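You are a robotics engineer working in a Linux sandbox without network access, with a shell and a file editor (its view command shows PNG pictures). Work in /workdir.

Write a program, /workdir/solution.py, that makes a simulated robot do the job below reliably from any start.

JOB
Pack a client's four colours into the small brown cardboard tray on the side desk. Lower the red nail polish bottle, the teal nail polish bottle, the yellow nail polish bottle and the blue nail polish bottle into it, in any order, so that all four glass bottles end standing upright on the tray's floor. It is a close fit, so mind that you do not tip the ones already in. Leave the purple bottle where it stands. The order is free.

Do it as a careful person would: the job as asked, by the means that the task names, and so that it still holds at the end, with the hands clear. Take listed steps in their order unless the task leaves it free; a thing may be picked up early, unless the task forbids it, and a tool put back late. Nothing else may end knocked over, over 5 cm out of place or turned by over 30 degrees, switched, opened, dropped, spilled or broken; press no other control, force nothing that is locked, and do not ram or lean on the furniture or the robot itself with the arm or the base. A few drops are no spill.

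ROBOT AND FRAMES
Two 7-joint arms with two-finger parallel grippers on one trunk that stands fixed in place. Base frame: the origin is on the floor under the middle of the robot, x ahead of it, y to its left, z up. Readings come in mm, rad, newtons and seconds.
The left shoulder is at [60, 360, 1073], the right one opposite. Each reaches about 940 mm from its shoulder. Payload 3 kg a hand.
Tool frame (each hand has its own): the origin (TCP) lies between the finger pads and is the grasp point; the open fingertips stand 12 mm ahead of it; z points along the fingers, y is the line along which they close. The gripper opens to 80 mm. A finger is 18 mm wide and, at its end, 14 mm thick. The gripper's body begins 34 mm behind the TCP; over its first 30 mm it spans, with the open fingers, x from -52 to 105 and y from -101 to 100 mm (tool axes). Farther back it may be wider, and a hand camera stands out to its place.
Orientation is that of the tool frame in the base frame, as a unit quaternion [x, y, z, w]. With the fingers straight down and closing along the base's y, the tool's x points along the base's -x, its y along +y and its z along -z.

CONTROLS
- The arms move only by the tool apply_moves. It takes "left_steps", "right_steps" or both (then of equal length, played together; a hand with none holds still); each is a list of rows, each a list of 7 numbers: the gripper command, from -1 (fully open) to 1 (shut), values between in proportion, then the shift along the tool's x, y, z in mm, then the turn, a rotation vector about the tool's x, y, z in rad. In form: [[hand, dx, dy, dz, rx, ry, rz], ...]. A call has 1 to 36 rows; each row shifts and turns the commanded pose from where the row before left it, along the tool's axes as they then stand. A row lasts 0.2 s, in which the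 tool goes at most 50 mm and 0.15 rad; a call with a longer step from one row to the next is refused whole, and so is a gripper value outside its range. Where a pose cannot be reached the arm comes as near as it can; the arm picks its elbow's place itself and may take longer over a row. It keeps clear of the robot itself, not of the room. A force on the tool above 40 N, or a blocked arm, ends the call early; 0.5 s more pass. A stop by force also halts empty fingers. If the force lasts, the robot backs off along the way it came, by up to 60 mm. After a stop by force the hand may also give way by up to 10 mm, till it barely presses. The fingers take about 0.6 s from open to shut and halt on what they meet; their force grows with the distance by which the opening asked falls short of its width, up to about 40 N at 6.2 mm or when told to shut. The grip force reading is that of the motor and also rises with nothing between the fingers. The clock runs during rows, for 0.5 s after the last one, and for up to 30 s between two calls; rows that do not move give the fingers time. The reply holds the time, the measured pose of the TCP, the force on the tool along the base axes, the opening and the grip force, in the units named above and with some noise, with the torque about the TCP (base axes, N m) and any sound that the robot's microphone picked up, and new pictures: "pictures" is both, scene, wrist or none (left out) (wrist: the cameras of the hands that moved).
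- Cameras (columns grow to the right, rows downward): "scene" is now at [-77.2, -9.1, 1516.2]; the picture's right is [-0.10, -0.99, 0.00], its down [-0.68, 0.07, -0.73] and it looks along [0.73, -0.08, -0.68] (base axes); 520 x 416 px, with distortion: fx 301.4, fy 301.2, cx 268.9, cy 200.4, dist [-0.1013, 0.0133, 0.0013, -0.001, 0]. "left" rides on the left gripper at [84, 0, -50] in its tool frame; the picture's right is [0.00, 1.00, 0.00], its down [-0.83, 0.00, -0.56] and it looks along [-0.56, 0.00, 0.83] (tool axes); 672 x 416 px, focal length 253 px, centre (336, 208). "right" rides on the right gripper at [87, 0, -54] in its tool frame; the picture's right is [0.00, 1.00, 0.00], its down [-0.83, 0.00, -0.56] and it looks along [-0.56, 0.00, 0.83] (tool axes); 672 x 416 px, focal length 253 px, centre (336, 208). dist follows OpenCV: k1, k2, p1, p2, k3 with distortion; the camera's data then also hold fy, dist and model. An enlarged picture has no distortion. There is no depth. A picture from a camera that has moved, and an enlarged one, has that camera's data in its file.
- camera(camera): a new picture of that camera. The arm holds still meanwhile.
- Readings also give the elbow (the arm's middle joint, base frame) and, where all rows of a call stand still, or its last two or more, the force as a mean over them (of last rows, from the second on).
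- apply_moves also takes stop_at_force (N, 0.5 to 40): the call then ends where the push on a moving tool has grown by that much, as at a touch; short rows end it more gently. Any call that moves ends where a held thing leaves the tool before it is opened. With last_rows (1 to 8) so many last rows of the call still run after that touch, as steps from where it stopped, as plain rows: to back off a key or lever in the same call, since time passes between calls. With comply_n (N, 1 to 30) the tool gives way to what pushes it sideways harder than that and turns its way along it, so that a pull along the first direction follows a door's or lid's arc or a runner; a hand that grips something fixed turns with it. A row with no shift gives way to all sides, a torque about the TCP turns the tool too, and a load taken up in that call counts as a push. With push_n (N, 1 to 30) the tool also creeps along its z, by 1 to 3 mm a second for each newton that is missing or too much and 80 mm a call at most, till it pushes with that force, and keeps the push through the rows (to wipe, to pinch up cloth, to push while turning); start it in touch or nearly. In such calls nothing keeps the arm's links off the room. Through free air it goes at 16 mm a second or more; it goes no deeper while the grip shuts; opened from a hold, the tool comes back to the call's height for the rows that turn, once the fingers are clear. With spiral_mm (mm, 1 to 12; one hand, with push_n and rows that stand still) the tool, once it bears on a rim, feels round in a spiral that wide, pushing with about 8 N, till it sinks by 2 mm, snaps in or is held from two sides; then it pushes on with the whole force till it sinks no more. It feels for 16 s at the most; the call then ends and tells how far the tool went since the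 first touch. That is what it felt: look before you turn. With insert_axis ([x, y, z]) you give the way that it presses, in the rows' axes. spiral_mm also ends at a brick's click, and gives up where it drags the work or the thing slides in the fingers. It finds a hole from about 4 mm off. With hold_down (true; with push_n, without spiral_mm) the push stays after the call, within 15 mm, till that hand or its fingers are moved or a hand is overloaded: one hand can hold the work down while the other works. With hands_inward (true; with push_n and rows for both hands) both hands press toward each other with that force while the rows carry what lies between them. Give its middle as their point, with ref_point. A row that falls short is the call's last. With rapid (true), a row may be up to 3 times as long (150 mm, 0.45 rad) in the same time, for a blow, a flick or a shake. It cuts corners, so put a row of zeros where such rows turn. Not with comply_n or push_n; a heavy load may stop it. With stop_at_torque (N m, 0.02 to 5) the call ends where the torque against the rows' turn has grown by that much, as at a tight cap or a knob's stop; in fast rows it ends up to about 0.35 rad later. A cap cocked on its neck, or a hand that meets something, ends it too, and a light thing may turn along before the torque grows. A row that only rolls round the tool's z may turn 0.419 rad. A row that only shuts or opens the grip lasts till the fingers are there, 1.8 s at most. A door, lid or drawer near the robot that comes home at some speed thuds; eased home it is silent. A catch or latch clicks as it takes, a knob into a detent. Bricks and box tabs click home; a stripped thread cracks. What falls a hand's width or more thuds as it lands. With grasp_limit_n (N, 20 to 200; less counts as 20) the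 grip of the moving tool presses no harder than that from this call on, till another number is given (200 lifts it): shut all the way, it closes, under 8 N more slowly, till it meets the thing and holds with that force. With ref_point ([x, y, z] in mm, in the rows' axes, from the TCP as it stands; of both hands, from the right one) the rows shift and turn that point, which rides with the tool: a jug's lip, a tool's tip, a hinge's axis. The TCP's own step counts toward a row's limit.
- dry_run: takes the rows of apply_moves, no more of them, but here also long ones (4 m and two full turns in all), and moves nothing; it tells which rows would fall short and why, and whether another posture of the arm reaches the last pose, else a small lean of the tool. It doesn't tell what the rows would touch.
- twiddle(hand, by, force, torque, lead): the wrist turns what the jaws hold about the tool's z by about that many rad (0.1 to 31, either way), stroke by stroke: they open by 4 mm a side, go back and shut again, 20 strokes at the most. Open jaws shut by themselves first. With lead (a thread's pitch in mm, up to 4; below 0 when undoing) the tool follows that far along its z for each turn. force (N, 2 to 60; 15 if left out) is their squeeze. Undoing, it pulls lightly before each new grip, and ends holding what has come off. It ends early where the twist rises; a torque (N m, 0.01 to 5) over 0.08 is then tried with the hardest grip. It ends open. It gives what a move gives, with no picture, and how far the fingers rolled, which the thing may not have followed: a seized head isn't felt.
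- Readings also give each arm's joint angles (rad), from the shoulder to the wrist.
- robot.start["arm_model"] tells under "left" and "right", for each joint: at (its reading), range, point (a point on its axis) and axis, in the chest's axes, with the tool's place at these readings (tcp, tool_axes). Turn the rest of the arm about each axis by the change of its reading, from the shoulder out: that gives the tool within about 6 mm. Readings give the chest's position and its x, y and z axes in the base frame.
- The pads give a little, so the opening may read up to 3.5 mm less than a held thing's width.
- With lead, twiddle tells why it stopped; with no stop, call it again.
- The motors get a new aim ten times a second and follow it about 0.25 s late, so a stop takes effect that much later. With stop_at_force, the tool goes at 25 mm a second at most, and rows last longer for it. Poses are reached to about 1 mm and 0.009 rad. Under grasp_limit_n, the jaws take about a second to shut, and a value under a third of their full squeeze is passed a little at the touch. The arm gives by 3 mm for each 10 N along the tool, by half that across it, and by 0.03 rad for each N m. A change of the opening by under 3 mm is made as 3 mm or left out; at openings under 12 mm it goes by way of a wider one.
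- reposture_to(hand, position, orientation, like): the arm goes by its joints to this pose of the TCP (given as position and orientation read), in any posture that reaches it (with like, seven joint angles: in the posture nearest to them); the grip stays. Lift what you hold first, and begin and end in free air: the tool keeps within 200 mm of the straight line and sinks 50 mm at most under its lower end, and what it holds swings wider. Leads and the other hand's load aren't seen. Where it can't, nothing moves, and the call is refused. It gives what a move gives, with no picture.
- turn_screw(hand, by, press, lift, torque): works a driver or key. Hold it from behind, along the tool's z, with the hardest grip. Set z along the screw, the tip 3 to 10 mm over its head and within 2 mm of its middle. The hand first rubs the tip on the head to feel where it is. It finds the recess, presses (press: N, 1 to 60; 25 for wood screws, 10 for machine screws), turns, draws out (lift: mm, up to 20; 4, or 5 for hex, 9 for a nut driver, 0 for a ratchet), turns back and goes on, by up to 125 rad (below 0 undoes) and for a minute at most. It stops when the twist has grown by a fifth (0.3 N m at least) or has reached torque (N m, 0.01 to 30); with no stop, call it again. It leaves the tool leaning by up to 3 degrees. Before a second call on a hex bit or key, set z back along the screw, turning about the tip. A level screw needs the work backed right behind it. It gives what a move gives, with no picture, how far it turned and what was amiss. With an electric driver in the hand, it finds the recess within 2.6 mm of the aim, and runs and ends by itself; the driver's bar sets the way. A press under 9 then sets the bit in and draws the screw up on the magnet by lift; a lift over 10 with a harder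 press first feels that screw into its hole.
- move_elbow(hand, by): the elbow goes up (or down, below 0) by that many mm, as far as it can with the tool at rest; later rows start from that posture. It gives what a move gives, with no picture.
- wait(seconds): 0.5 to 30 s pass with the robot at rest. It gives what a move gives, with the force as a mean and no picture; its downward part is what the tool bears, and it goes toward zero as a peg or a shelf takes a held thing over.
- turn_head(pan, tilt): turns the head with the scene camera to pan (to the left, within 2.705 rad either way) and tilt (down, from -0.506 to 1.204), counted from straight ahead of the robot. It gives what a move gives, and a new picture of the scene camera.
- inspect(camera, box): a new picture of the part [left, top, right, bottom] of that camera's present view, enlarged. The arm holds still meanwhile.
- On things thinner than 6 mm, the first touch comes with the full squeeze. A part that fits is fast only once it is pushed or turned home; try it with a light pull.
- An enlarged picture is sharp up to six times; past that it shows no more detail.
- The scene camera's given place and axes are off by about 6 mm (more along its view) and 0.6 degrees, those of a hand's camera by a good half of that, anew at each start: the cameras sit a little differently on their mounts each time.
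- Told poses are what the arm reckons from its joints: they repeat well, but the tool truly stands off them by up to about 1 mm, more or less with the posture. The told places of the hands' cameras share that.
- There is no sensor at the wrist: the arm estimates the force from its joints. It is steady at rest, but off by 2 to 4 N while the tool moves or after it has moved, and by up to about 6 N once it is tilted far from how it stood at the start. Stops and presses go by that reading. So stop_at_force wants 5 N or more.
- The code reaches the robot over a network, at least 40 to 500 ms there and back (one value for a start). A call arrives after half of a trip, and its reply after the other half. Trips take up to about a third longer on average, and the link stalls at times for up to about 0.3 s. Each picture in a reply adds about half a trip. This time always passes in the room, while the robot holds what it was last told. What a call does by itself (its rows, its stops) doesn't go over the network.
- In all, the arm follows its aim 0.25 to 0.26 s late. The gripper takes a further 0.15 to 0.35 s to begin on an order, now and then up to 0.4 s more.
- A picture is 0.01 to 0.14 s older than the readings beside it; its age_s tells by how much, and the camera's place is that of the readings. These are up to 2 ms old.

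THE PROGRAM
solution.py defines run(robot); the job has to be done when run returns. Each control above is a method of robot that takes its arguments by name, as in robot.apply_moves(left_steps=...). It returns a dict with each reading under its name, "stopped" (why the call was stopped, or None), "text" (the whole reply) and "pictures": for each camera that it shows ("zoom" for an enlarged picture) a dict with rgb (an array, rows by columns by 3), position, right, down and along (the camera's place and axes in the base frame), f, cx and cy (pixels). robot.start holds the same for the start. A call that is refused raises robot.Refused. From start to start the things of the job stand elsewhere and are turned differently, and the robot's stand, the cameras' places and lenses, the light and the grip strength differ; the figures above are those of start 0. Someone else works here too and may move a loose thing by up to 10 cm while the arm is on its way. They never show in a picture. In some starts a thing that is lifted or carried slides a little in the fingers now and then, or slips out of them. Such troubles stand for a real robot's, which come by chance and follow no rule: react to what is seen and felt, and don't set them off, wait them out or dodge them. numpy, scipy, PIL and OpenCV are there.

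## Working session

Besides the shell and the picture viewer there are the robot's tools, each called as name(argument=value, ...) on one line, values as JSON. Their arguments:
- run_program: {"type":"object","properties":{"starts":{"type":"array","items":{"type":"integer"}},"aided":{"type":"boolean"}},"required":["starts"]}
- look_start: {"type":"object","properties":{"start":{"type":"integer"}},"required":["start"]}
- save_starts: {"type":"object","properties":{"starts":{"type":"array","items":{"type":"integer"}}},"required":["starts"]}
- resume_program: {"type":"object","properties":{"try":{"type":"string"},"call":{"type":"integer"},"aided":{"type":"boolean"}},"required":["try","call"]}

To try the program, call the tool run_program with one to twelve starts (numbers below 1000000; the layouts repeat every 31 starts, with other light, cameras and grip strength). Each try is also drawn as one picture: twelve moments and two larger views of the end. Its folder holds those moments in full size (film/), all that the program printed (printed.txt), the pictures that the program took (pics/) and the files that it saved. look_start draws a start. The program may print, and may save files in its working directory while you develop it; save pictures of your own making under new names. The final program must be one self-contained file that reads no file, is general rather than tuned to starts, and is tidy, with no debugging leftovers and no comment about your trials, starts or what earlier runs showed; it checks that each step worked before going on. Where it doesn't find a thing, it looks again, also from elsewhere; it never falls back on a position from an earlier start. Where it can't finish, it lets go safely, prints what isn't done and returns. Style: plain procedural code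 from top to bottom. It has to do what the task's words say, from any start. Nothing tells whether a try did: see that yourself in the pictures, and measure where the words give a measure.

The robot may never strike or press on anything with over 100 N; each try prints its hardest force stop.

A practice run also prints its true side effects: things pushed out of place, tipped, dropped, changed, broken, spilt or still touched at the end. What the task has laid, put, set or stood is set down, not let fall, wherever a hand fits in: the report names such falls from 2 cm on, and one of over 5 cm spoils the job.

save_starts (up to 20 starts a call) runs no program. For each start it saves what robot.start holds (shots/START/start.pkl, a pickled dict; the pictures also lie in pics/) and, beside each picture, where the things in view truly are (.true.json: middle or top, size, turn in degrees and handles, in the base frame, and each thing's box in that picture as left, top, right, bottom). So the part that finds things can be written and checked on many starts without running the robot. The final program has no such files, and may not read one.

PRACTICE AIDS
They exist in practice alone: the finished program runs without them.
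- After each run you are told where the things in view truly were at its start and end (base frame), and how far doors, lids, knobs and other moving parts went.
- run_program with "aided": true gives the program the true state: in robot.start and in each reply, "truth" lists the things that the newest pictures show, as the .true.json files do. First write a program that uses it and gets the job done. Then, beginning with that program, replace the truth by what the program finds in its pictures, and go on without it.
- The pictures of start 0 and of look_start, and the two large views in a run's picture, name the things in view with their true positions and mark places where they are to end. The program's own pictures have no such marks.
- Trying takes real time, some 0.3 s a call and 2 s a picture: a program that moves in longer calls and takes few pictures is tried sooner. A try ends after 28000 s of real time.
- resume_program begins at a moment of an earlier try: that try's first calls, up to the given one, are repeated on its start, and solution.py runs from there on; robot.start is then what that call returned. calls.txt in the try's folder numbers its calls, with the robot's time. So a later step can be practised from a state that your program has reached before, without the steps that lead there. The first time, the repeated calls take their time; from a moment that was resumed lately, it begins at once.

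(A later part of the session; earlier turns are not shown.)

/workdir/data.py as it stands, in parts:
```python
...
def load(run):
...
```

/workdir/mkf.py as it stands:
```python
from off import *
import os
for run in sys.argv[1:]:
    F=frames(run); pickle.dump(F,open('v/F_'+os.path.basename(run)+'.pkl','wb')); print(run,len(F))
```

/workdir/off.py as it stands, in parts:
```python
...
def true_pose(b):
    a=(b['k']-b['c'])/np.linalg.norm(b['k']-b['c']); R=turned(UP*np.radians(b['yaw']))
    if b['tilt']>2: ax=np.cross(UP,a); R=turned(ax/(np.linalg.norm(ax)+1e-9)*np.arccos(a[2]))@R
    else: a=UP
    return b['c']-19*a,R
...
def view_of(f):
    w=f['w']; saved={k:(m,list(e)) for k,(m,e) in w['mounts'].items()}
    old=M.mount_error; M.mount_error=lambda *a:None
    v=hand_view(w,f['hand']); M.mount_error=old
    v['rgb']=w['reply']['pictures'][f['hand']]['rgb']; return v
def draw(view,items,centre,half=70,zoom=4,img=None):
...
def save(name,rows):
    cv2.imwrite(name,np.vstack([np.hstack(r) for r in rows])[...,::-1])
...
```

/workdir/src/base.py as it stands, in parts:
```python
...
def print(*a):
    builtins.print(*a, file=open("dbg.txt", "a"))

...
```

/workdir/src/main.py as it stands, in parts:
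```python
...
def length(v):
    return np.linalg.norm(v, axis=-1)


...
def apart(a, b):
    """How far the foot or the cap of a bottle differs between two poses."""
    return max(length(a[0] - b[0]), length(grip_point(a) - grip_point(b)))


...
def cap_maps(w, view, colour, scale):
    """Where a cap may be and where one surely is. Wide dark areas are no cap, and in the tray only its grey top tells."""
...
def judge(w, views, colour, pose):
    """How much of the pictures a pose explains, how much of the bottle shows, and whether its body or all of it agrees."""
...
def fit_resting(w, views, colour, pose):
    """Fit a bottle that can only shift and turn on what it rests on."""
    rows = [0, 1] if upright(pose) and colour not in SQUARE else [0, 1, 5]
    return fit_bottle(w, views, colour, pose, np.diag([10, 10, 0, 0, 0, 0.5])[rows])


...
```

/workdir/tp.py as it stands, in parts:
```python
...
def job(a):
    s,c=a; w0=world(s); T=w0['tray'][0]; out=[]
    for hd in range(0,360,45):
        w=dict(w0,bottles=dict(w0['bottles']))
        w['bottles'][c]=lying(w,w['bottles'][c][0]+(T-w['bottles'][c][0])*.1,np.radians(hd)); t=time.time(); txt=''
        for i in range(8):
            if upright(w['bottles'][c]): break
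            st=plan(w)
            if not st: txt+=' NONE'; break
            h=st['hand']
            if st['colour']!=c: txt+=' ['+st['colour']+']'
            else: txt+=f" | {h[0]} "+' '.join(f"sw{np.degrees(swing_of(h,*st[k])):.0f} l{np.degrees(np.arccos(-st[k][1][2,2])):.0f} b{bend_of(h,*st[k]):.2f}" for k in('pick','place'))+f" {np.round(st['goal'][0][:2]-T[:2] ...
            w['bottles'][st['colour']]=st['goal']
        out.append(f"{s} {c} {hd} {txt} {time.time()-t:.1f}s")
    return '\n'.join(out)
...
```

```bash
cd /workdir; export OMP_NUM_THREADS=1; sed -i 's/lying(w,w\[/lying(w,c,w[/' tp.py; grep -n "def true_pose" -A5 off.py | head -1; sed -i "s/R=turned(UP\*np.radians(b\['yaw'\]))/R=turned(UP*np.radians(b['yaw']+90))/" off.py; time python ev4.py; cat src/main.py src/dev.py > solution.py
```

```text
8:def true_pose(b):
red 0 40 [ 0.4  0.1  0.1 -0.1  1. ] [1.6 1.4 0.3 1.5 0.7] [5.1 4.  1.3 3.6 3. ]
red 7 40 [ 0.2  0.1  0.1 -0.2  1. ] [1.6 1.2 0.3 1.6 0.7] [5.2 4.2 1.1 3.9 2.8]
red 14 40 [ 0.1  0.1  0.  -0.4  1.1] [1.6 1.1 0.3 1.6 0.7] [5.  3.9 1.  3.7 2.9]
teal 0 26 [ 0.7  0.7 -0.   0.9  1.1] [1.1 0.8 0.1 0.9 0.5] [3.  2.2 0.2 3.  2.1]
teal 7 26 [ 0.5  0.9 -0.   0.7  1.1] [0.9 0.5 0.1 0.8 0.5] [2.1 2.  0.2 2.1 1.9]
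teal 14 26 [ 0.5  0.9 -0.   0.7  1.1] [0.9 0.7 0.  0.8 0.4] [2.4 1.9 0.1 2.4 1.7]
yellow 0 24 [ 1.   0.8 -0.   1.2  1.3] [1.2 0.8 0.1 1.1 0.5] [3.2 2.9 0.2 3.2 2.1]
yellow 7 24 [ 0.8  1.  -0.   1.   1.2] [0.9 0.6 0.1 0.8 0.4] [2.3 2.7 0.2 2.5 1.9]
yellow 14 24 [ 0.9  0.9 -0.   1.1  1.3] [0.9 0.5 0.1 0.8 0.4] [2.  1.9 0.2 2.1 1.9]
blue 0 35 [ 0.8 -0.2 -0.  -0.1  0.8] [2.4 2.6 0.1 1.1 0.7] [9.6 9.6 0.4 2.3 2.4]
blue 7 35 [ 0.6 -0.1 -0.  -0.   0.7] [2.1 2.2 0.1 1.  0.6] [9.  8.9 0.3 2.3 2.4]
blue 14 35 [ 0.   0.1 -0.  -0.4  0.8] [2.8 2.  0.1 2.2 0.6] [12.2  8.4  0.2 11.7  2.8]
('runs/005_start0', 15, 'yellow', 0) [59.1  3.2 -0.2 -0.   3.2  1.9]
('runs/006_start4', 20, 'blue', 14) [ 60.5 -12.2   4.4  -0.  -11.7   2.8]
('runs/006_start6', 19, 'teal', 0) [59.3  3.  -0.9 -0.1  3.   1.1]
('runs/010_start1', 90, 'red', 0) [80.   5.1  4.   1.   2.8  1.7]
('runs/010_start1', 90, 'red', 7) [80.   5.2  4.2  1.1  2.8  1.6]
('runs/010_start1', 90, 'red', 14) [80.   5.   3.9  1.   2.8  1.8]
('runs/010_start1', 91, 'red', 0) [64.2 -1.1 -0.5  0.  -0.8  0.6]
('runs/010_start1', 109, 'red', 0) [61.3 -2.   0.7 -0.2 -2.9  1.6]
('runs/010_start1', 110, 'red', 0) [76.8  3.5  2.6  0.7  2.4  1.6]
('runs/010_start1', 110, 'red', 7) [76.8  4.   3.1  0.9  2.3  1.1]
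('runs/010_start1', 110, 'red', 14) [76.8  3.2  2.1  0.8  2.7  1.7]
('runs/010_start1', 129, 'red', 0) [61.7  0.8  1.3  0.   0.   0. ]
('runs/010_start1', 130, 'red', 0) [76.9  3.8  2.7  1.3  2.6  1. ]
('runs/010_start1', 130, 'red', 7) [76.9  3.6  2.7  1.1  2.4  1.1]
('runs/010_start1', 131, 'red', 0) [61.1 -2.  -0.  -0.1 -2.1  2. ]
('runs/010_start1', 149, 'red', 0) [61.2 -2.1  0.9 -0.2 -3.1  2.3]
('runs/010_start1', 150, 'red', 0) [77.6  2.6  1.4  0.8  2.6  1.7]
('runs/010_start8', 74, 'blue', 0) [58.   3.7 -4.3 -0.1 -0.4  2.4]
('runs/010_start8', 74, 'blue', 7) [58.   3.3 -3.8 -0.1 -0.4  2.4]
('runs/010_start8', 76, 'blue', 0) [59.   3.6 -3.9  0.   0.3  1.9]
('runs/010_start8', 79, 'blue', 0) [59.   8.9 -8.9 -0.2  2.2  2.1]
('runs/010_start8', 79, 'blue', 7) [59.   6.7 -6.9 -0.1  1.3  1.8]
('runs/010_start8', 79, 'blue', 14) [59.   4.4 -4.7 -0.1  0.5  1.3]
('runs/010_start8', 80, 'blue', 0) [58.7  9.6 -9.6 -0.2  2.3  1.7]
('runs/010_start8', 80, 'blue', 7) [58.7  9.  -8.9 -0.2  2.3  1.5]
('runs/010_start8', 80, 'blue', 14) [58.7  8.6 -8.4 -0.2  2.4  1.4]
('runs/010_start8', 82, 'blue', 14) [58.5 -3.1  2.1 -0.  -2.6  1.2]
('runs/010_start8', 128, 'blue', 0) [79.3  2.4  2.5 -0.4  0.3  0.8]
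('runs/010_start8', 162, 'blue', 0) [79.4  0.6  0.9  0.   0.   0.7]
real	0m26.953s
user	0m48.995s
sys	0m0.620s
```

run_program(starts=[1,9,10,11,12,13], aided=true)

```text
start 1: the program ran to its end; ended at 193 s after 88 calls; force stops 0; side effects: none; picture: runs/012_start1/film.png
truly, at the start (base frame, mm): nail polish bottle middle [802.0, 5.0, 789.0], turned -45.0 degrees; trinket tray top [802.0, -165.0, 773.0], turned -47.0 degrees; nail polish bottle middle [696.0, -59.0, 789.0], turned -45.0 degrees; nail polish bottle middle [632.0, -165.0, 789.0], turned -45.0 degrees; nail polish bottle middle [703.0, -278.0, 789.0], turned -45.0 degrees; nail polish bottle cap middle [632.0, -165.0, 826.0], turned -45.0 degrees; nail polish bottle cap middle [703.0, -278.0, 826.0], turned -45.0 degrees; nail polish bottle cap middle [696.0, -59.0, 826.0], turned -45.0 degrees; nail polish bottle cap middle [802.0, 5.0, 826.0], turned -45.0 degrees; nail art chest first left drawer middle [425.0, -666.0, 907.0], slid to 0.0 (shut 0.0, open 92.0); nail art chest second left drawer middle [425.0, -666.0, 858.0], slid to 0.0 (shut 0.0, open 92.0); nail art chest third left drawer middle [425.0, -666.0, 809.0], slid to 0.0 (shut 0.0, open 92.0); nail art chest fourth left drawer middle [425.0, -666.0, 760.0], slid to -0.0 (shut 0.0, open 92.0); trinket tray middle [802.0, -165.0, 788.0], turned -45.0 degrees
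truly, at the end (base frame, mm): nail polish bottle middle [837.0, -168.0, 792.0], turned -60.0 degrees; trinket tray top [802.0, -165.0, 773.0], turned -47.0 degrees; nail polish bottle middle [799.0, -132.0, 792.0], turned -47.0 degrees; nail polish bottle middle [768.0, -160.0, 792.0], turned -47.0 degrees; nail polish bottle middle [805.0, -198.0, 792.0], turned -35.0 degrees; nail art chest first left drawer middle [425.0, -666.0, 907.0], slid to 0.0 (shut 0.0, open 92.0); nail art chest second left drawer middle [425.0, -666.0, 858.0], slid to 0.0 (shut 0.0, open 92.0); nail art chest third left drawer middle [425.0, -666.0, 809.0], slid to 0.0 (shut 0.0, open 92.0); nail art chest first centre drawer middle [355.0, -736.0, 907.0], slid to 0.0 (shut 0.0, open 92.0); nail art chest fourth left drawer middle [425.0, -666.0, 760.0], slid to -0.0 (shut 0.0, open 92.0); nail art chest second centre drawer middle [355.0, -736.0, 858.0], slid to 0.0 (shut 0.0, open 92.0); nail art chest middle [361.0, -742.0, 840.0], turned -135.0 degrees; nail art chest third centre drawer middle [355.0, -736.0, 809.0], slid to 0.0 (shut 0.0, open 92.0)
truly, parts that move: nail art chest first left drawer slides from 0 (shut) to 92 (open) mm: 0 at the start, 0 to 0 on the way, 0 at the end; nail art chest second left drawer slides from 0 (shut) to 92 (open) mm: 0 at the start, 0 to 0 on the way, 0 at the end; nail art chest third left drawer slides from 0 (shut) to 92 (open) mm: 0 at the start, 0 to 0 on the way, 0 at the end; nail art chest fourth left drawer slides from 0 (shut) to 92 (open) mm: -0 at the start, -0 to -0 on the way, -0 at the end; nail art chest second centre drawer slides from 0 (shut) to 92 (open) mm: 0 at the start, 0 to 0 on the way, 0 at the end; nail art chest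 third centre drawer slides from 0 (shut) to 92 (open) mm: 0 at the start, 0 to 0 on the way, 0 at the end; nail art chest first centre drawer slides from 0 (shut) to 92 (open) mm: 0 at the start, 0 to 0 on the way, 0 at the end
The blue bottle slipped out of the fingers.
The yellow bottle slipped out of the fingers.
The yellow bottle slipped out of the fingers.
All four bottles stand in the tray.

start 9: the program ran to its end; ended at 172 s after 63 calls; force stops 0; side effects: desk polish tipped; picture: runs/012_start9/film.png
truly, at the start (base frame, mm): nail polish bottle middle [807.0, 142.0, 789.0], turned -45.0 degrees; trinket tray top [807.0, -27.0, 773.0], turned -47.0 degrees; nail polish bottle middle [701.0, 79.0, 789.0], turned -45.0 degrees; nail polish bottle middle [637.0, -27.0, 789.0], turned -45.0 degrees; nail polish bottle middle [708.0, -140.0, 789.0], turned -45.0 degrees; nail polish bottle cap middle [701.0, 79.0, 826.0], turned -45.0 degrees; nail polish bottle cap middle [637.0, -27.0, 826.0], turned -45.0 degrees; nail polish bottle cap middle [708.0, -140.0, 826.0], turned -45.0 degrees; nail polish bottle cap middle [807.0, 142.0, 826.0], turned -45.0 degrees; star charm middle [567.0, -572.0, 896.0], turned -172.0 degrees; nail art chest first left drawer middle [566.0, -596.0, 907.0], slid to 0.0 (shut 0.0, open 92.0); nail art chest second left drawer middle [566.0, -596.0, 858.0], slid to 0.0 (shut 0.0, open 92.0); nail polish bottle cap middle [871.0, -190.0, 826.0], turned -45.0 degrees; trinket tray middle [807.0, -27.0, 788.0], turned -45.0 degrees; nail art chest third left drawer middle [566.0, -596.0, 809.0], slid to 0.0 (shut 0.0, open 92.0); nail polish bottle middle [871.0, -190.0, 789.0], turned -45.0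 degrees
truly, at the end (base frame, mm): nail polish bottle middle [807.0, 142.0, 789.0], turned -45.0 degrees; trinket tray top [807.0, -27.0, 773.0], turned -47.0 degrees; nail polish bottle middle [668.0, 100.0, 784.0], turned 117.0 degrees; nail polish bottle middle [637.0, -27.0, 789.0], turned -45.0 degrees; nail polish bottle middle [708.0, -140.0, 789.0], turned -45.0 degrees; nail art chest first left drawer middle [566.0, -596.0, 907.0], slid to 0.0 (shut 0.0, open 92.0); nail art chest second left drawer middle [566.0, -596.0, 858.0], slid to 0.0 (shut 0.0, open 92.0); nail art chest first centre drawer middle [496.0, -665.0, 907.0], slid to 0.0 (shut 0.0, open 92.0); nail art chest third left drawer middle [566.0, -596.0, 809.0], slid to 0.0 (shut 0.0, open 92.0); nail art chest second centre drawer middle [496.0, -665.0, 858.0], slid to 0.0 (shut 0.0, open 92.0); nail art chest middle [502.0, -672.0, 840.0], turned -135.0 degrees; nail art chest third centre drawer middle [496.0, -665.0, 809.0], slid to 0.0 (shut 0.0, open 92.0); nail art chest fourth left drawer middle [566.0, -596.0, 760.0], slid to -0.0 (shut 0.0, open 92.0); nail art chest first right drawer middle [426.0, -735.0, 907.0], slid to 0.0 (shut 0.0, open 92.0); nail art chest second right drawer middle [426.0, -735.0, 858.0], slid to 0.0 (shut 0.0, open 92.0); nail art chest fourth centre drawer middle [496.0, -665.0, 760.0], slid to -0.0 (shut 0.0, open 92.0)
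truly, parts that move: nail art chest first left drawer slides from 0 (shut) to 92 (open) mm: 0 at the start, 0 to 0 on the way, 0 at the end; nail art chest second left drawer slides from 0 (shut) to 92 (open) mm: 0 at the start, 0 to 0 on the way, 0 at the end; nail art chest third left drawer slides from 0 (shut) to 92 (open) mm: 0 at the start, 0 to 0 on the way, 0 at the end; nail art chest first centre drawer slides from 0 (shut) to 92 (open) mm: 0 at the start, 0 to 0 on the way, 0 at the end; nail art chest second centre drawer slides from 0 (shut) to 92 (open) mm: 0 at the start, 0 to 0 on the way, 0 at the end; nail art chest third centre drawer slides from 0 (shut) to 92 (open) mm: 0 at the start, 0 to 0 on the way, 0 at the end; nail art chest fourth left drawer slides from 0 (shut) to 92 (open) mm: -0 at the start, -0 to -0 on the way, -0 at the end; nail art chest first right drawer slides from 0 (shut) to 92 (open) mm: 0 at the start, 0 to 0 on the way, 0 at the end
The teal bottle slipped out of the fingers.
The teal bottle slipped out of the fingers.
Not seen standing in the tray: red, teal, yellow, blue

start 10: the program ran to its end; ended at 131 s after 59 calls; force stops 0; side effects: none; picture: runs/012_start10/film.png
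truly, at the start (base frame, mm): nail polish bottle middle [772.0, 34.0, 789.0], turned -45.0 degrees; trinket tray top [772.0, -135.0, 773.0], turned -47.0 degrees; nail polish bottle middle [666.0, -29.0, 789.0], turned -45.0 degrees; nail polish bottle middle [603.0, -136.0, 789.0], turned -45.0 degrees; nail polish bottle middle [673.0, -249.0, 789.0], turned -45.0 degrees; nail polish bottle cap middle [603.0, -136.0, 826.0], turned -45.0 degrees; nail polish bottle cap middle [673.0, -249.0, 826.0], turned -45.0 degrees; nail polish bottle cap middle [666.0, -29.0, 826.0], turned -45.0 degrees; nail polish bottle cap middle [772.0, 34.0, 826.0], turned -45.0 degrees; nail art chest first left drawer middle [425.0, -666.0, 907.0], slid to 0.0 (shut 0.0, open 92.0); nail art chest second left drawer middle [425.0, -666.0, 858.0], slid to 0.0 (shut 0.0, open 92.0); star charm middle [424.0, -640.0, 798.0], turned -70.0 degrees; nail art chest third left drawer middle [425.0, -666.0, 809.0], slid to 0.0 (shut 0.0, open 92.0); nail art chest fourth left drawer middle [425.0, -666.0, 760.0], slid to -0.0 (shut 0.0, open 92.0); nail art chest first centre drawer middle [355.0, -736.0, 907.0], slid to 0.0 (shut 0.0, open 92.0); trinket tray middle [772.0, -135.0, 788.0], turned -45.0 degrees
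truly, at the end (base frame, mm): nail polish bottle middle [806.0, -138.0, 792.0], turned -60.0 degrees; trinket tray top [772.0, -135.0, 773.0], turned -47.0 degrees; nail polish bottle middle [769.0, -102.0, 792.0], turned -44.0 degrees; nail polish bottle middle [737.0, -132.0, 792.0], turned -52.0 degrees; nail polish bottle middle [776.0, -168.0, 792.0], turned -41.0 degrees; nail art chest first left drawer middle [425.0, -666.0, 907.0], slid to 0.0 (shut 0.0, open 92.0); nail art chest second left drawer middle [425.0, -666.0, 858.0], slid to 0.0 (shut 0.0, open 92.0); nail art chest third left drawer middle [425.0, -666.0, 809.0], slid to 0.0 (shut 0.0, open 92.0); nail art chest first centre drawer middle [355.0, -736.0, 907.0], slid to 0.0 (shut 0.0, open 92.0); nail art chest fourth left drawer middle [425.0, -666.0, 760.0], slid to -0.0 (shut 0.0, open 92.0); nail art chest second centre drawer middle [355.0, -736.0, 858.0], slid to 0.0 (shut 0.0, open 92.0); nail art chest middle [361.0, -742.0, 840.0], turned -135.0 degrees; nail art chest third centre drawer middle [355.0, -736.0, 809.0], slid to 0.0 (shut 0.0, open 92.0); nail polish bottle cap middle [737.0, -132.0, 829.0], turned -52.0 degrees
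truly, parts that move: nail art chest first left drawer slides from 0 (shut) to 92 (open) mm: 0 at the start, 0 to 0 on the way, 0 at the end; nail art chest second left drawer slides from 0 (shut) to 92 (open) mm: 0 at the start, 0 to 0 on the way, 0 at the end; nail art chest third left drawer slides from 0 (shut) to 92 (open) mm: 0 at the start, 0 to 0 on the way, 0 at the end; nail art chest fourth left drawer slides from 0 (shut) to 92 (open) mm: -0 at the start, -0 to -0 on the way, -0 at the end; nail art chest first centre drawer slides from 0 (shut) to 92 (open) mm: 0 at the start, 0 to 0 on the way, 0 at the end; nail art chest second centre drawer slides from 0 (shut) to 92 (open) mm: 0 at the start, 0 to 0 on the way, 0 at the end; nail art chest third centre drawer slides from 0 (shut) to 92 (open) mm: 0 at the start, 0 to 0 on the way, 0 at the end
All four bottles stand in the tray.

start 11: the program ran to its end; ended at 141 s after 58 calls; force stops 0; side effects: none; picture: runs/012_start11/film.png
truly, at the start (base frame, mm): nail polish bottle middle [782.0, 188.0, 789.0], turned -45.0 degrees; trinket tray top [782.0, 18.0, 773.0], turned -47.0 degrees; nail polish bottle middle [676.0, 124.0, 789.0], turned -45.0 degrees; nail polish bottle middle [612.0, 18.0, 789.0], turned -45.0 degrees; nail polish bottle middle [683.0, -95.0, 789.0], turned -45.0 degrees; nail polish bottle cap middle [683.0, -95.0, 826.0], turned -45.0 degrees; nail polish bottle cap middle [612.0, 18.0, 826.0], turned -45.0 degrees; nail polish bottle cap middle [676.0, 124.0, 826.0], turned -45.0 degrees; nail polish bottle cap middle [782.0, 188.0, 826.0], turned -45.0 degrees; nail polish bottle cap middle [846.0, -144.0, 826.0], turned -45.0 degrees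; nail polish bottle middle [846.0, -144.0, 789.0], turned -45.0 degrees; trinket tray middle [782.0, 18.0, 788.0], turned -45.0 degrees
truly, at the end (base frame, mm): nail polish bottle middle [817.0, 15.0, 792.0], turned -60.0 degrees; trinket tray top [782.0, 18.0, 773.0], turned -47.0 degrees; nail polish bottle middle [777.0, 52.0, 792.0], turned -65.0 degrees; nail polish bottle middle [748.0, 23.0, 792.0], turned -43.0 degrees; nail polish bottle middle [785.0, -15.0, 792.0], turned -40.0 degrees; nail art chest first left drawer middle [424.0, -667.0, 907.0], slid to 0.0 (shut 0.0, open 92.0); nail art chest second left drawer middle [424.0, -667.0, 858.0], slid to 0.0 (shut 0.0, open 92.0); nail art chest third left drawer middle [424.0, -667.0, 809.0], slid to 0.0 (shut 0.0, open 92.0); nail art chest first centre drawer middle [355.0, -736.0, 907.0], slid to 0.0 (shut 0.0, open 92.0); nail art chest fourth left drawer middle [424.0, -667.0, 760.0], slid to -0.0 (shut 0.0, open 92.0); nail art chest second centre drawer middle [355.0, -736.0, 858.0], slid to 0.0 (shut 0.0, open 92.0); nail art chest middle [361.0, -742.0, 840.0], turned -135.0 degrees; nail art chest third centre drawer middle [355.0, -736.0, 809.0], slid to 0.0 (shut 0.0, open 92.0)
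truly, parts that move: nail art chest first left drawer slides from 0 (shut) to 92 (open) mm: 0 at the start, 0 to 0 on the way, 0 at the end; nail art chest second left drawer slides from 0 (shut) to 92 (open) mm: 0 at the start, 0 to 0 on the way, 0 at the end; nail art chest third left drawer slides from 0 (shut) to 92 (open) mm: 0 at the start, 0 to 0 on the way, 0 at the end; nail art chest first centre drawer slides from 0 (shut) to 92 (open) mm: 0 at the start, 0 to 0 on the way, 0 at the end; nail art chest fourth left drawer slides from 0 (shut) to 92 (open) mm: -0 at the start, -0 to -0 on the way, -0 at the end; nail art chest second centre drawer slides from 0 (shut) to 92 (open) mm: 0 at the start, 0 to 0 on the way, 0 at the end; nail art chest third centre drawer slides from 0 (shut) to 92 (open) mm: 0 at the start, 0 to 0 on the way, 0 at the end
All four bottles stand in the tray.

start 12: the program ran to its end; ended at 135 s after 59 calls; force stops 0; side effects: none; picture: runs/012_start12/film.png
truly, at the start (base frame, mm): nail polish bottle middle [808.0, -1.0, 789.0], turned -45.0 degrees; trinket tray top [808.0, -171.0, 773.0], turned -47.0 degrees; nail polish bottle middle [701.0, -65.0, 789.0], turned -45.0 degrees; nail polish bottle middle [638.0, -171.0, 789.0], turned -45.0 degrees; nail polish bottle middle [709.0, -284.0, 789.0], turned -45.0 degrees; nail polish bottle cap middle [638.0, -171.0, 826.0], turned -45.0 degrees; nail polish bottle cap middle [709.0, -284.0, 826.0], turned -45.0 degrees; nail art chest first left drawer middle [425.0, -666.0, 907.0], slid to 0.0 (shut 0.0, open 92.0); nail polish bottle cap middle [701.0, -65.0, 826.0], turned -45.0 degrees; nail art chest second left drawer middle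 [425.0, -666.0, 858.0], slid to 0.0 (shut 0.0, open 92.0); nail polish bottle cap middle [808.0, -1.0, 826.0], turned -45.0 degrees; nail art chest third left drawer middle [425.0, -666.0, 809.0], slid to 0.0 (shut 0.0, open 92.0); trinket tray middle [808.0, -171.0, 788.0], turned -45.0 degrees; nail art chest fourth left drawer middle [425.0, -666.0, 760.0], slid to -0.0 (shut 0.0, open 92.0); nail polish bottle cap middle [871.0, -333.0, 826.0], turned -45.0 degrees
truly, at the end (base frame, mm): nail polish bottle middle [844.0, -174.0, 792.0], turned -59.0 degrees; trinket tray top [808.0, -171.0, 773.0], turned -47.0 degrees; nail polish bottle middle [804.0, -137.0, 792.0], turned -47.0 degrees; nail polish bottle middle [773.0, -166.0, 792.0], turned -55.0 degrees; nail polish bottle middle [812.0, -203.0, 792.0], turned -40.0 degrees; nail art chest first left drawer middle [425.0, -666.0, 907.0], slid to 0.0 (shut 0.0, open 92.0); nail art chest second left drawer middle [425.0, -666.0, 858.0], slid to 0.0 (shut 0.0, open 92.0); nail art chest third left drawer middle [425.0, -666.0, 809.0], slid to 0.0 (shut 0.0, open 92.0); nail art chest first centre drawer middle [355.0, -736.0, 907.0], slid to 0.0 (shut 0.0, open 92.0); nail art chest fourth left drawer middle [425.0, -666.0, 760.0], slid to -0.0 (shut 0.0, open 92.0); nail art chest second centre drawer middle [355.0, -736.0, 858.0], slid to 0.0 (shut 0.0, open 92.0); nail art chest middle [361.0, -742.0, 840.0], turned -135.0 degrees; nail art chest third centre drawer middle [355.0, -736.0, 809.0], slid to 0.0 (shut 0.0, open 92.0)
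truly, parts that move: nail art chest first left drawer slides from 0 (shut) to 92 (open) mm: 0 at the start, 0 to 0 on the way, 0 at the end; nail art chest second left drawer slides from 0 (shut) to 92 (open) mm: 0 at the start, 0 to 0 on the way, 0 at the end; nail art chest third left drawer slides from 0 (shut) to 92 (open) mm: 0 at the start, 0 to 0 on the way, 0 at the end; nail art chest fourth left drawer slides from 0 (shut) to 92 (open) mm: -0 at the start, -0 to -0 on the way, -0 at the end; nail art chest first centre drawer slides from 0 (shut) to 92 (open) mm: 0 at the start, 0 to 0 on the way, 0 at the end; nail art chest second centre drawer slides from 0 (shut) to 92 (open) mm: 0 at the start, 0 to 0 on the way, 0 at the end; nail art chest third centre drawer slides from 0 (shut) to 92 (open) mm: 0 at the start, 0 to 0 on the way, 0 at the end
All four bottles stand in the tray.

start 13: the program ran to its end; ended at 152 s after 62 calls; force stops 0; side effects: none; picture: runs/012_start13/film.png
truly, at the start (base frame, mm): nail polish bottle middle [788.0, 124.0, 789.0], turned -45.0 degrees; trinket tray top [788.0, -46.0, 773.0], turned -47.0 degrees; nail polish bottle middle [682.0, 60.0, 789.0], turned -45.0 degrees; nail polish bottle middle [619.0, -46.0, 789.0], turned -45.0 degrees; nail polish bottle middle [689.0, -159.0, 789.0], turned -45.0 degrees; nail polish bottle cap middle [689.0, -159.0, 826.0], turned -45.0 degrees; nail polish bottle cap middle [619.0, -46.0, 826.0], turned -45.0 degrees; nail polish bottle cap middle [852.0, -208.0, 826.0], turned -45.0 degrees; nail polish bottle middle [852.0, -208.0, 789.0], turned -45.0 degrees; nail polish bottle cap middle [682.0, 60.0, 826.0], turned -45.0 degrees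; trinket tray middle [788.0, -46.0, 788.0], turned -45.0 degrees
truly, at the end (base frame, mm): nail polish bottle middle [786.0, -13.0, 792.0], turned -50.0 degrees; trinket tray top [789.0, -46.0, 773.0], turned -47.0 degrees; nail polish bottle middle [820.0, -49.0, 792.0], turned -45.0 degrees; nail polish bottle middle [755.0, -41.0, 792.0], turned -37.0 degrees; nail polish bottle middle [793.0, -78.0, 792.0], turned -40.0 degrees; nail art chest first left drawer middle [460.0, -702.0, 907.0], slid to 0.0 (shut 0.0, open 92.0); nail art chest second left drawer middle [460.0, -702.0, 858.0], slid to 0.0 (shut 0.0, open 92.0); nail art chest third left drawer middle [460.0, -702.0, 809.0], slid to 0.0 (shut 0.0, open 92.0); nail art chest first centre drawer middle [390.0, -772.0, 907.0], slid to 0.0 (shut 0.0, open 92.0); nail art chest fourth left drawer middle [460.0, -702.0, 760.0], slid to -0.0 (shut 0.0, open 92.0); nail art chest second centre drawer middle [390.0, -772.0, 858.0], slid to 0.0 (shut 0.0, open 92.0)
truly, parts that move: nail art chest first left drawer slides from 0 (shut) to 92 (open) mm: 0 at the start, 0 to 0 on the way, 0 at the end; nail art chest second left drawer slides from 0 (shut) to 92 (open) mm: 0 at the start, 0 to 0 on the way, 0 at the end; nail art chest third left drawer slides from 0 (shut) to 92 (open) mm: 0 at the start, 0 to 0 on the way, 0 at the end; nail art chest first centre drawer slides from 0 (shut) to 92 (open) mm: 0 at the start, 0 to 0 on the way, 0 at the end; nail art chest fourth left drawer slides from 0 (shut) to 92 (open) mm: -0 at the start, -0 to -0 on the way, -0 at the end; nail art chest second centre drawer slides from 0 (shut) to 92 (open) mm: 0 at the start, 0 to 0 on the way, 0 at the end
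All four bottles stand in the tray.
```

```bash
cd /workdir; grep -v "^tray True\|height\|dry every" runs/012_start9/dbg.txt | cut -c1-165
```

```text
  #1 t=7.2 left rows 29 p [400.0, 359.5, 1013.9] gap 60.1 el [ -43  445 1371] F [0.1, -0.4, -0.2]  
  #2 t=13.4 right rows 28 p [399.5, -359.9, 1014.3] gap 60.1 el [ -44 -437 1373] F [0.1, 0.5, 0.7]  
  #3 turn_head
  #4 inspect
  #5 turn_head
  #6 inspect
observe 1 focus None doubtful  1.7s
      red [798.2 133.8 789. ] tilt 0 head 0 | err [-8.8 -8.2  0. ] tilt 0 yaw -45.0
      teal [694.6  71.6 789. ] tilt 0 head 43 | err [-6.4 -7.4  0. ] tilt 0 yaw -45.0
      yellow [632.  -32.9 789. ] tilt 0 head 42 | err [-5.  -5.9  0. ] tilt 0 yaw -45.0
      blue [ 701.8 -145.3  789. ] tilt 0 head 0 | err [-6.2 -5.3  0. ] tilt 0 yaw -45.0
      purple [ 860.4 -194.4  789. ] tilt 0 head 0 | err [152.4 -54.4   0. ] tilt 0 yaw -45.0
  #7 t=22.5 right rows 15 p [740.0, -15.5, 930.7] gap 69.9 el [ 284 -214 1261] F [0.1, 1.1, 0.6]  PIC
  #8 t=24.1 right rows 3 p [764.2, -83.5, 930.7] gap 69.9 el [ 292 -235 1266] F [0.6, -0.2, 0.1]  PIC
observe 2 focus None doubtful  4.0s
      red [807.3 142.8 789. ] tilt 0 head 0 | err [0.3 0.8 0. ] tilt 0 yaw -45.0
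      teal [700.8  79.6 789. ] tilt 0 head 45 | err [-0.2  0.6  0. ] tilt 0 yaw -45.0
      purple [ 870.7 -189.9  789. ] tilt 0 head 0 | err [-0.3  0.1  0. ] tilt 0 yaw -45.0
SURVEY True [807.3 -27.3 770. ] ['red', 'teal', 'yellow', 'blue', 'purple']
PLAN ('teal', 'right', 0, '[840.1 -31.2 792. ] tilt 0 head -45', [(10, 28), (-2, 28)]) 0.4s
  #10 t=31.4 right rows 6 p [701.4, 80.3, 902.0] gap 34.1 el [ 260 -173 1251] F [1.4, 0.6, -0.9]  PIC
observe 1 focus teal doubtful  0.2s
      teal [701.1  78.7 789. ] tilt 0 head 51 | err [ 0.1 -0.3  0. ] tilt 0 yaw -45.0
  #11 t=33.0 right rows 2 p [701.2, 78.4, 873.1] gap 34.1 el [ 269 -169 1237] F [1.0, -0.3, -0.3]  
  #12 t=35.7 right rows 11 p [701.0, 78.7, 827.6] gap 34.1 el [ 278 -159 1210] F [1.2, -1.0, -0.3]  PIC
  #13 t=37.4 right rows 1 p [700.9, 78.7, 827.5] gap 16.1 el [ 278 -159 1210] F [1.1, -1.1, -0.1]  
  #14 t=38.6 right rows 4 p [700.7, 78.2, 875.7] gap 0.0 el [ 267 -169 1238] F [0.6, -0.1, 0.9] stopped in row 4 (right hand): the held thing left the tool; the comm
  #15 t=39.8 right rows 3 p [700.8, 77.9, 902.6] gap 0.0 el [ 261 -175 1252] F [1.6, 0.6, 0.4]  
  #16 wait
  #17 t=43.2 right rows 4 p [640.6, 83.7, 920.4] gap 69.9 el [ 242 -190 1284] F [0.3, 0.2, 0.7]  PIC
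  #18 t=44.7 right rows 3 p [676.4, 23.4, 919.8] gap 69.9 el [ 255 -209 1286] F [-0.4, 0.2, 1.6]  PIC
observe 2 focus None doubtful {'teal'} 2.6s
      blue [ 707.6 -141.4  789. ] tilt 0 head 0 | err [-0.4 -1.4  0. ] tilt 0 yaw -45.0
  #19 t=51.3 right rows 14 p [399.1, -359.6, 1013.9] gap 59.8 el [ -45 -435 1373] F [0.0, 1.7, 1.1]  
  #20 turn_head
  #21 inspect
  #22 turn_head
  #23 inspect
observe 1 focus None doubtful  2.1s
      red [798.1 133.8 789. ] tilt 0 head 0 | err [-8.9 -8.2  0. ] tilt 0 yaw -45.0
      teal [695.9  69.3 789. ] tilt 0 head 41 | err [-6.1 -6.7  0. ] tilt 0 yaw -50.0
      yellow [632.2 -32.9 789. ] tilt 0 head 144 | err [-4.8 -5.9  0. ] tilt 0 yaw -45.0
      blue [ 701.8 -145.3  789. ] tilt 0 head 0 | err [-6.2 -5.3  0. ] tilt 0 yaw -45.0
      purple [ 860.8 -194.5  789. ] tilt 0 head 0 | err [152.8 -54.5   0. ] tilt 0 yaw -45.0
  #24 t=60.8 right rows 15 p [740.7, -17.7, 929.4] gap 69.9 el [ 283 -213 1261] F [0.8, -0.2, 1.1]  PIC
  #25 t=62.4 right rows 3 p [764.6, -83.6, 929.8] gap 69.9 el [ 294 -239 1266] F [0.8, 0.0, 0.3]  PIC
observe 2 focus None doubtful  4.6s
      red [807.8 142.7 789. ] tilt 0 head 0 | err [0.8 0.7 0. ] tilt 0 yaw -45.0
      teal [702.4  77.2 789. ] tilt 0 head 41 | err [0.4 1.2 0. ] tilt 0 yaw -50.0
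      purple [ 870.5 -190.4  789. ] tilt 0 head 0 | err [-0.5 -0.4  0. ] tilt 0 yaw -45.0
SURVEY True [807.4 -27.5 770. ] ['red', 'teal', 'yellow', 'blue', 'purple']
PLAN ('teal', 'right', 0, '[840.3 -31.4 792. ] tilt 0 head -45', [(14, 28), (-2, 28)]) 0.4s
  #27 t=70.0 right rows 6 p [701.5, 78.6, 903.8] gap 33.8 el [ 256 -168 1250] F [0.8, 0.1, 0.3]  PIC
observe 1 focus teal doubtful  0.2s
      teal [702.1  76.4 789. ] tilt 0 head 47 | err [0.1 0.4 0. ] tilt 0 yaw -50.0
  #28 t=71.7 right rows 2 p [703.1, 75.4, 872.4] gap 33.8 el [ 264 -163 1235] F [1.5, 0.9, 0.7]  
  #29 t=74.3 right rows 10 p [702.3, 76.1, 828.6] gap 33.8 el [ 276 -156 1210] F [1.1, -0.7, 0.6]  PIC
  #30 t=76.0 right rows 1 p [702.1, 75.9, 827.5] gap 16.1 el [ 277 -157 1209] F [0.5, -0.6, 0.4]  
  #31 t=77.5 right rows 4 p [701.9, 77.0, 874.6] gap 0.0 el [ 264 -164 1236] F [1.8, -0.3, 0.5] stopped in row 4 (right hand): the held thing left the tool; the comm
  #32 t=78.8 right rows 3 p [701.8, 77.1, 902.7] gap 0.0 el [ 257 -170 1251] F [1.4, -0.1, 0.2]  
  #33 wait
  #34 t=82.2 right rows 4 p [641.8, 82.8, 920.0] gap 69.7 el [ 244 -190 1283] F [0.2, -0.4, 0.8]  PIC
  #35 t=83.9 right rows 3 p [677.5, 22.1, 920.3] gap 69.7 el [ 256 -210 1287] F [0.9, -0.3, 0.9]  PIC
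observe 2 focus None doubtful {'teal'} 2.9s
      blue [ 707.4 -141.   789. ] tilt 0 head 0 | err [-0.6 -1.   0. ] tilt 0 yaw -45.0
  #36 t=90.8 right rows 14 p [400.4, -360.7, 1012.2] gap 59.5 el [ -43 -432 1374] F [-0.6, 0.6, 0.8]  
  #37 turn_head
  #38 inspect
  #39 turn_head
  #40 inspect
observe 1 focus None doubtful {'teal'} 1.6s
      red [797.9 133.8 789. ] tilt 0 head 0 | err [-9.1 -8.2  0. ] tilt 0 yaw -45.0
      teal [665.2  93.6 782.5] tilt 90 head 159 | err [-2.8 -6.4 -1.5] tilt 90 yaw 117.0
      yellow [632.2 -32.9 789. ] tilt 0 head 144 | err [-4.8 -5.9  0. ] tilt 0 yaw -45.0
      blue [ 701.7 -145.2  789. ] tilt 0 head 0 | err [-6.3 -5.2  0. ] tilt 0 yaw -45.0
      purple [ 860.9 -194.5  789. ] tilt 0 head 0 | err [152.9 -54.5   0. ] tilt 0 yaw -45.0
  #41 t=99.7 right rows 15 p [740.6, -16.0, 931.3] gap 69.7 el [ 283 -213 1261] F [0.6, -0.5, 0.1]  PIC
  #42 t=101.2 right rows 3 p [765.0, -83.5, 929.9] gap 69.7 el [ 294 -239 1266] F [0.3, 0.0, 1.4]  PIC
observe 2 focus None doubtful {'teal'} 3.9s
      red [807.8 142.6 789. ] tilt 0 head 0 | err [0.8 0.6 0. ] tilt 0 yaw -45.0
      purple [ 870.6 -190.3  789. ] tilt 0 head 0 | err [-0.4 -0.3  0. ] tilt 0 yaw -45.0
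SURVEY True [807.3 -27.3 770. ] ['red', 'teal', 'yellow', 'blue', 'purple']
  #43 t=108.1 right rows 8 p [631.3, 88.3, 921.1] gap 69.7 el [ 244 -196 1287] F [0.7, 0.1, 0.1]  PIC
  #44 t=109.7 right rows 3 p [676.2, 34.0, 919.7] gap 69.7 el [ 264 -216 1283] F [0.5, -0.3, 0.7]  PIC
observe 2 focus None doubtful {'teal'} 2.7s
      blue [ 707.3 -141.2  789. ] tilt 0 head 0 | err [-0.7 -1.2  0. ] tilt 0 yaw -45.0
  #45 t=116.3 right rows 14 p [400.6, -359.8, 1011.8] gap 59.5 el [ -43 -419 1377] F [0.7, -0.4, 1.2]  
  #46 turn_head
  #47 inspect
  #48 turn_head
  #49 inspect
observe 1 focus None doubtful {'teal'} 1.5s
      red [798.  133.9 789. ] tilt 0 head 0 | err [-9.  -8.1  0. ] tilt 0 yaw -45.0
      teal [665.2  93.6 782.5] tilt 90 head 159 | err [-2.8 -6.4 -1.5] tilt 90 yaw 117.0
      yellow [632.2 -32.9 789. ] tilt 0 head 144 | err [-4.8 -5.9  0. ] tilt 0 yaw -45.0
      blue [ 701.7 -145.2  789. ] tilt 0 head 0 | err [-6.3 -5.2  0. ] tilt 0 yaw -45.0
      purple [ 860.9 -194.5  789. ] tilt 0 head 0 | err [152.9 -54.5   0. ] tilt 0 yaw -45.0
  #50 t=125.5 right rows 15 p [743.1, -19.7, 929.7] gap 69.7 el [ 288 -221 1261] F [0.4, -0.1, 0.7]  PIC
  #51 t=127.0 right rows 3 p [765.6, -83.1, 930.8] gap 69.7 el [ 298 -248 1266] F [0.2, 0.5, -0.7]  PIC
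observe 2 focus None doubtful {'teal'} 4.6s
      red [807.6 142.9 789. ] tilt 0 head 0 | err [0.6 0.9 0. ] tilt 0 yaw -45.0
      purple [ 870.5 -189.8  789. ] tilt 0 head 0 | err [-0.5  0.2  0. ] tilt 0 yaw -45.0
SURVEY True [807.4 -27.1 770. ] ['red', 'teal', 'yellow', 'blue', 'purple']
  #52 t=135.0 right rows 8 p [631.3, 88.9, 919.6] gap 69.7 el [ 251 -205 1288] F [0.9, -0.5, 0.4]  PIC
  #53 t=136.7 right rows 3 p [677.4, 34.2, 919.3] gap 69.7 el [ 269 -223 1283] F [1.8, 0.5, 0.7]  PIC
observe 2 focus None doubtful {'teal'} 2.7s
      blue [ 707.4 -141.3  789. ] tilt 0 head 0 | err [-0.6 -1.3  0. ] tilt 0 yaw -45.0
  #54 t=143.3 right rows 14 p [398.6, -358.9, 1013.4] gap 59.5 el [ -47 -405 1378] F [-0.3, 0.5, 0.0]  
  #55 turn_head
  #56 inspect
  #57 turn_head
  #58 inspect
observe 1 focus None doubtful {'teal'} 2.3s
      red [797.9 133.8 789. ] tilt 0 head 0 | err [-9.1 -8.2  0. ] tilt 0 yaw -45.0
      teal [665.1  93.5 782.5] tilt 90 head 158 | err [-2.9 -6.5 -1.5] tilt 90 yaw 117.0
      yellow [632.2 -32.9 789. ] tilt 0 head 42 | err [-4.8 -5.9  0. ] tilt 0 yaw -45.0
      blue [ 701.8 -145.3  789. ] tilt 0 head 0 | err [-6.2 -5.3  0. ] tilt 0 yaw -45.0
      purple [ 860.4 -194.4  789. ] tilt 0 head 0 | err [152.4 -54.4   0. ] tilt 0 yaw -45.0
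  #59 t=153.3 right rows 15 p [740.9, -17.1, 929.1] gap 69.7 el [ 294 -232 1262] F [0.8, 0.2, 1.3]  PIC
  #60 t=154.9 right rows 3 p [764.7, -83.3, 930.5] gap 69.7 el [ 302 -260 1268] F [0.2, 0.0, 0.2]  PIC
observe 2 focus None doubtful {'teal'} 5.4s
      red [807.7 143.  789. ] tilt 0 head 0 | err [0.7 1.  0. ] tilt 0 yaw -45.0
      purple [ 870.7 -190.1  789. ] tilt 0 head 0 | err [-0.3 -0.1  0. ] tilt 0 yaw -45.0
SURVEY True [807.5 -27.1 770. ] ['red', 'teal', 'yellow', 'blue', 'purple']
  #61 t=163.8 right rows 8 p [631.3, 88.1, 919.6] gap 69.7 el [ 259 -215 1287] F [0.0, 0.2, 0.3]  PIC
  #62 t=165.5 right rows 3 p [676.0, 33.8, 919.7] gap 69.7 el [ 275 -234 1284] F [0.5, -0.5, 0.2]  PIC
observe 2 focus None doubtful {'teal'} 2.9s
      blue [ 707.3 -141.4  789. ] tilt 0 head 0 | err [-0.7 -1.4  0. ] tilt 0 yaw -45.0
  #63 t=172.5 right rows 14 p [399.6, -359.6, 1012.9] gap 59.5 el [ -46 -387 1381] F [0.3, 0.1, 1.2]  
```

```bash
cd /workdir; export OMP_NUM_THREADS=1; python mkf.py runs/012_start9 runs/012_start1 runs/012_start10 runs/012_start11 runs/012_start12 runs/012_start13; cat > show.py <<'E'
from off import *
run,colour=sys.argv[1:3]; ns=[int(x) for x in sys.argv[3:]]
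rows=[]
for f in pickle.load(open(f'v/F_{run}.pkl','rb')):
    if f['n'] in ns:
        v=view_of(f); w=f['w']; tp=w['bottles'][colour]
        fit=fit_resting(w,[v],colour,tp)
        print(f['n'],fit['good'],round(fit['shows'],2),fit['shares'].round(2),round(apart(fit['pose'],tp),1), judge(w,[v],colour,tp)['shares'].round(2))
        c=tp[0]+38*tp[1][:,2]; sc=v['f']/length(c-v['eye']); z=2 if sc>2.2 else 3; half=165//z
        may,sure=cap_maps(w,v,colour,sc)
        rows.append([draw(v,[(colour,fit['pose'],(255,0,0)),(colour,tp,(0,255,0))],c,half,z),draw(v,[],c,half,z,v['maps'][colour]),draw(v,[],c,half,z,may)])
rows=[[cv2.resize(i,(330,330)) for i in r] for r in rows]
save('v/a.png',rows)
E
python show.py 012_start9 teal 17 18 43 44
```

```text
runs/012_start9 26
runs/012_start1 39
runs/012_start10 24
runs/012_start11 24
runs/012_start12 25
runs/012_start13 25
17 True 1 [0.88 0.74 0.98] 0.4 [0.9  0.73 0.98]
18 False 1 [0.88 0.26 0.95] 1.1 [0.83 0.26 0.95]
43 False 1 [0.82 0.58 0.95] 2.1 [0.82 0.58 0.95]
44 False 1 [0.18 0.4  1.  ] 4.0 [0.15 0.38 0.94]
```

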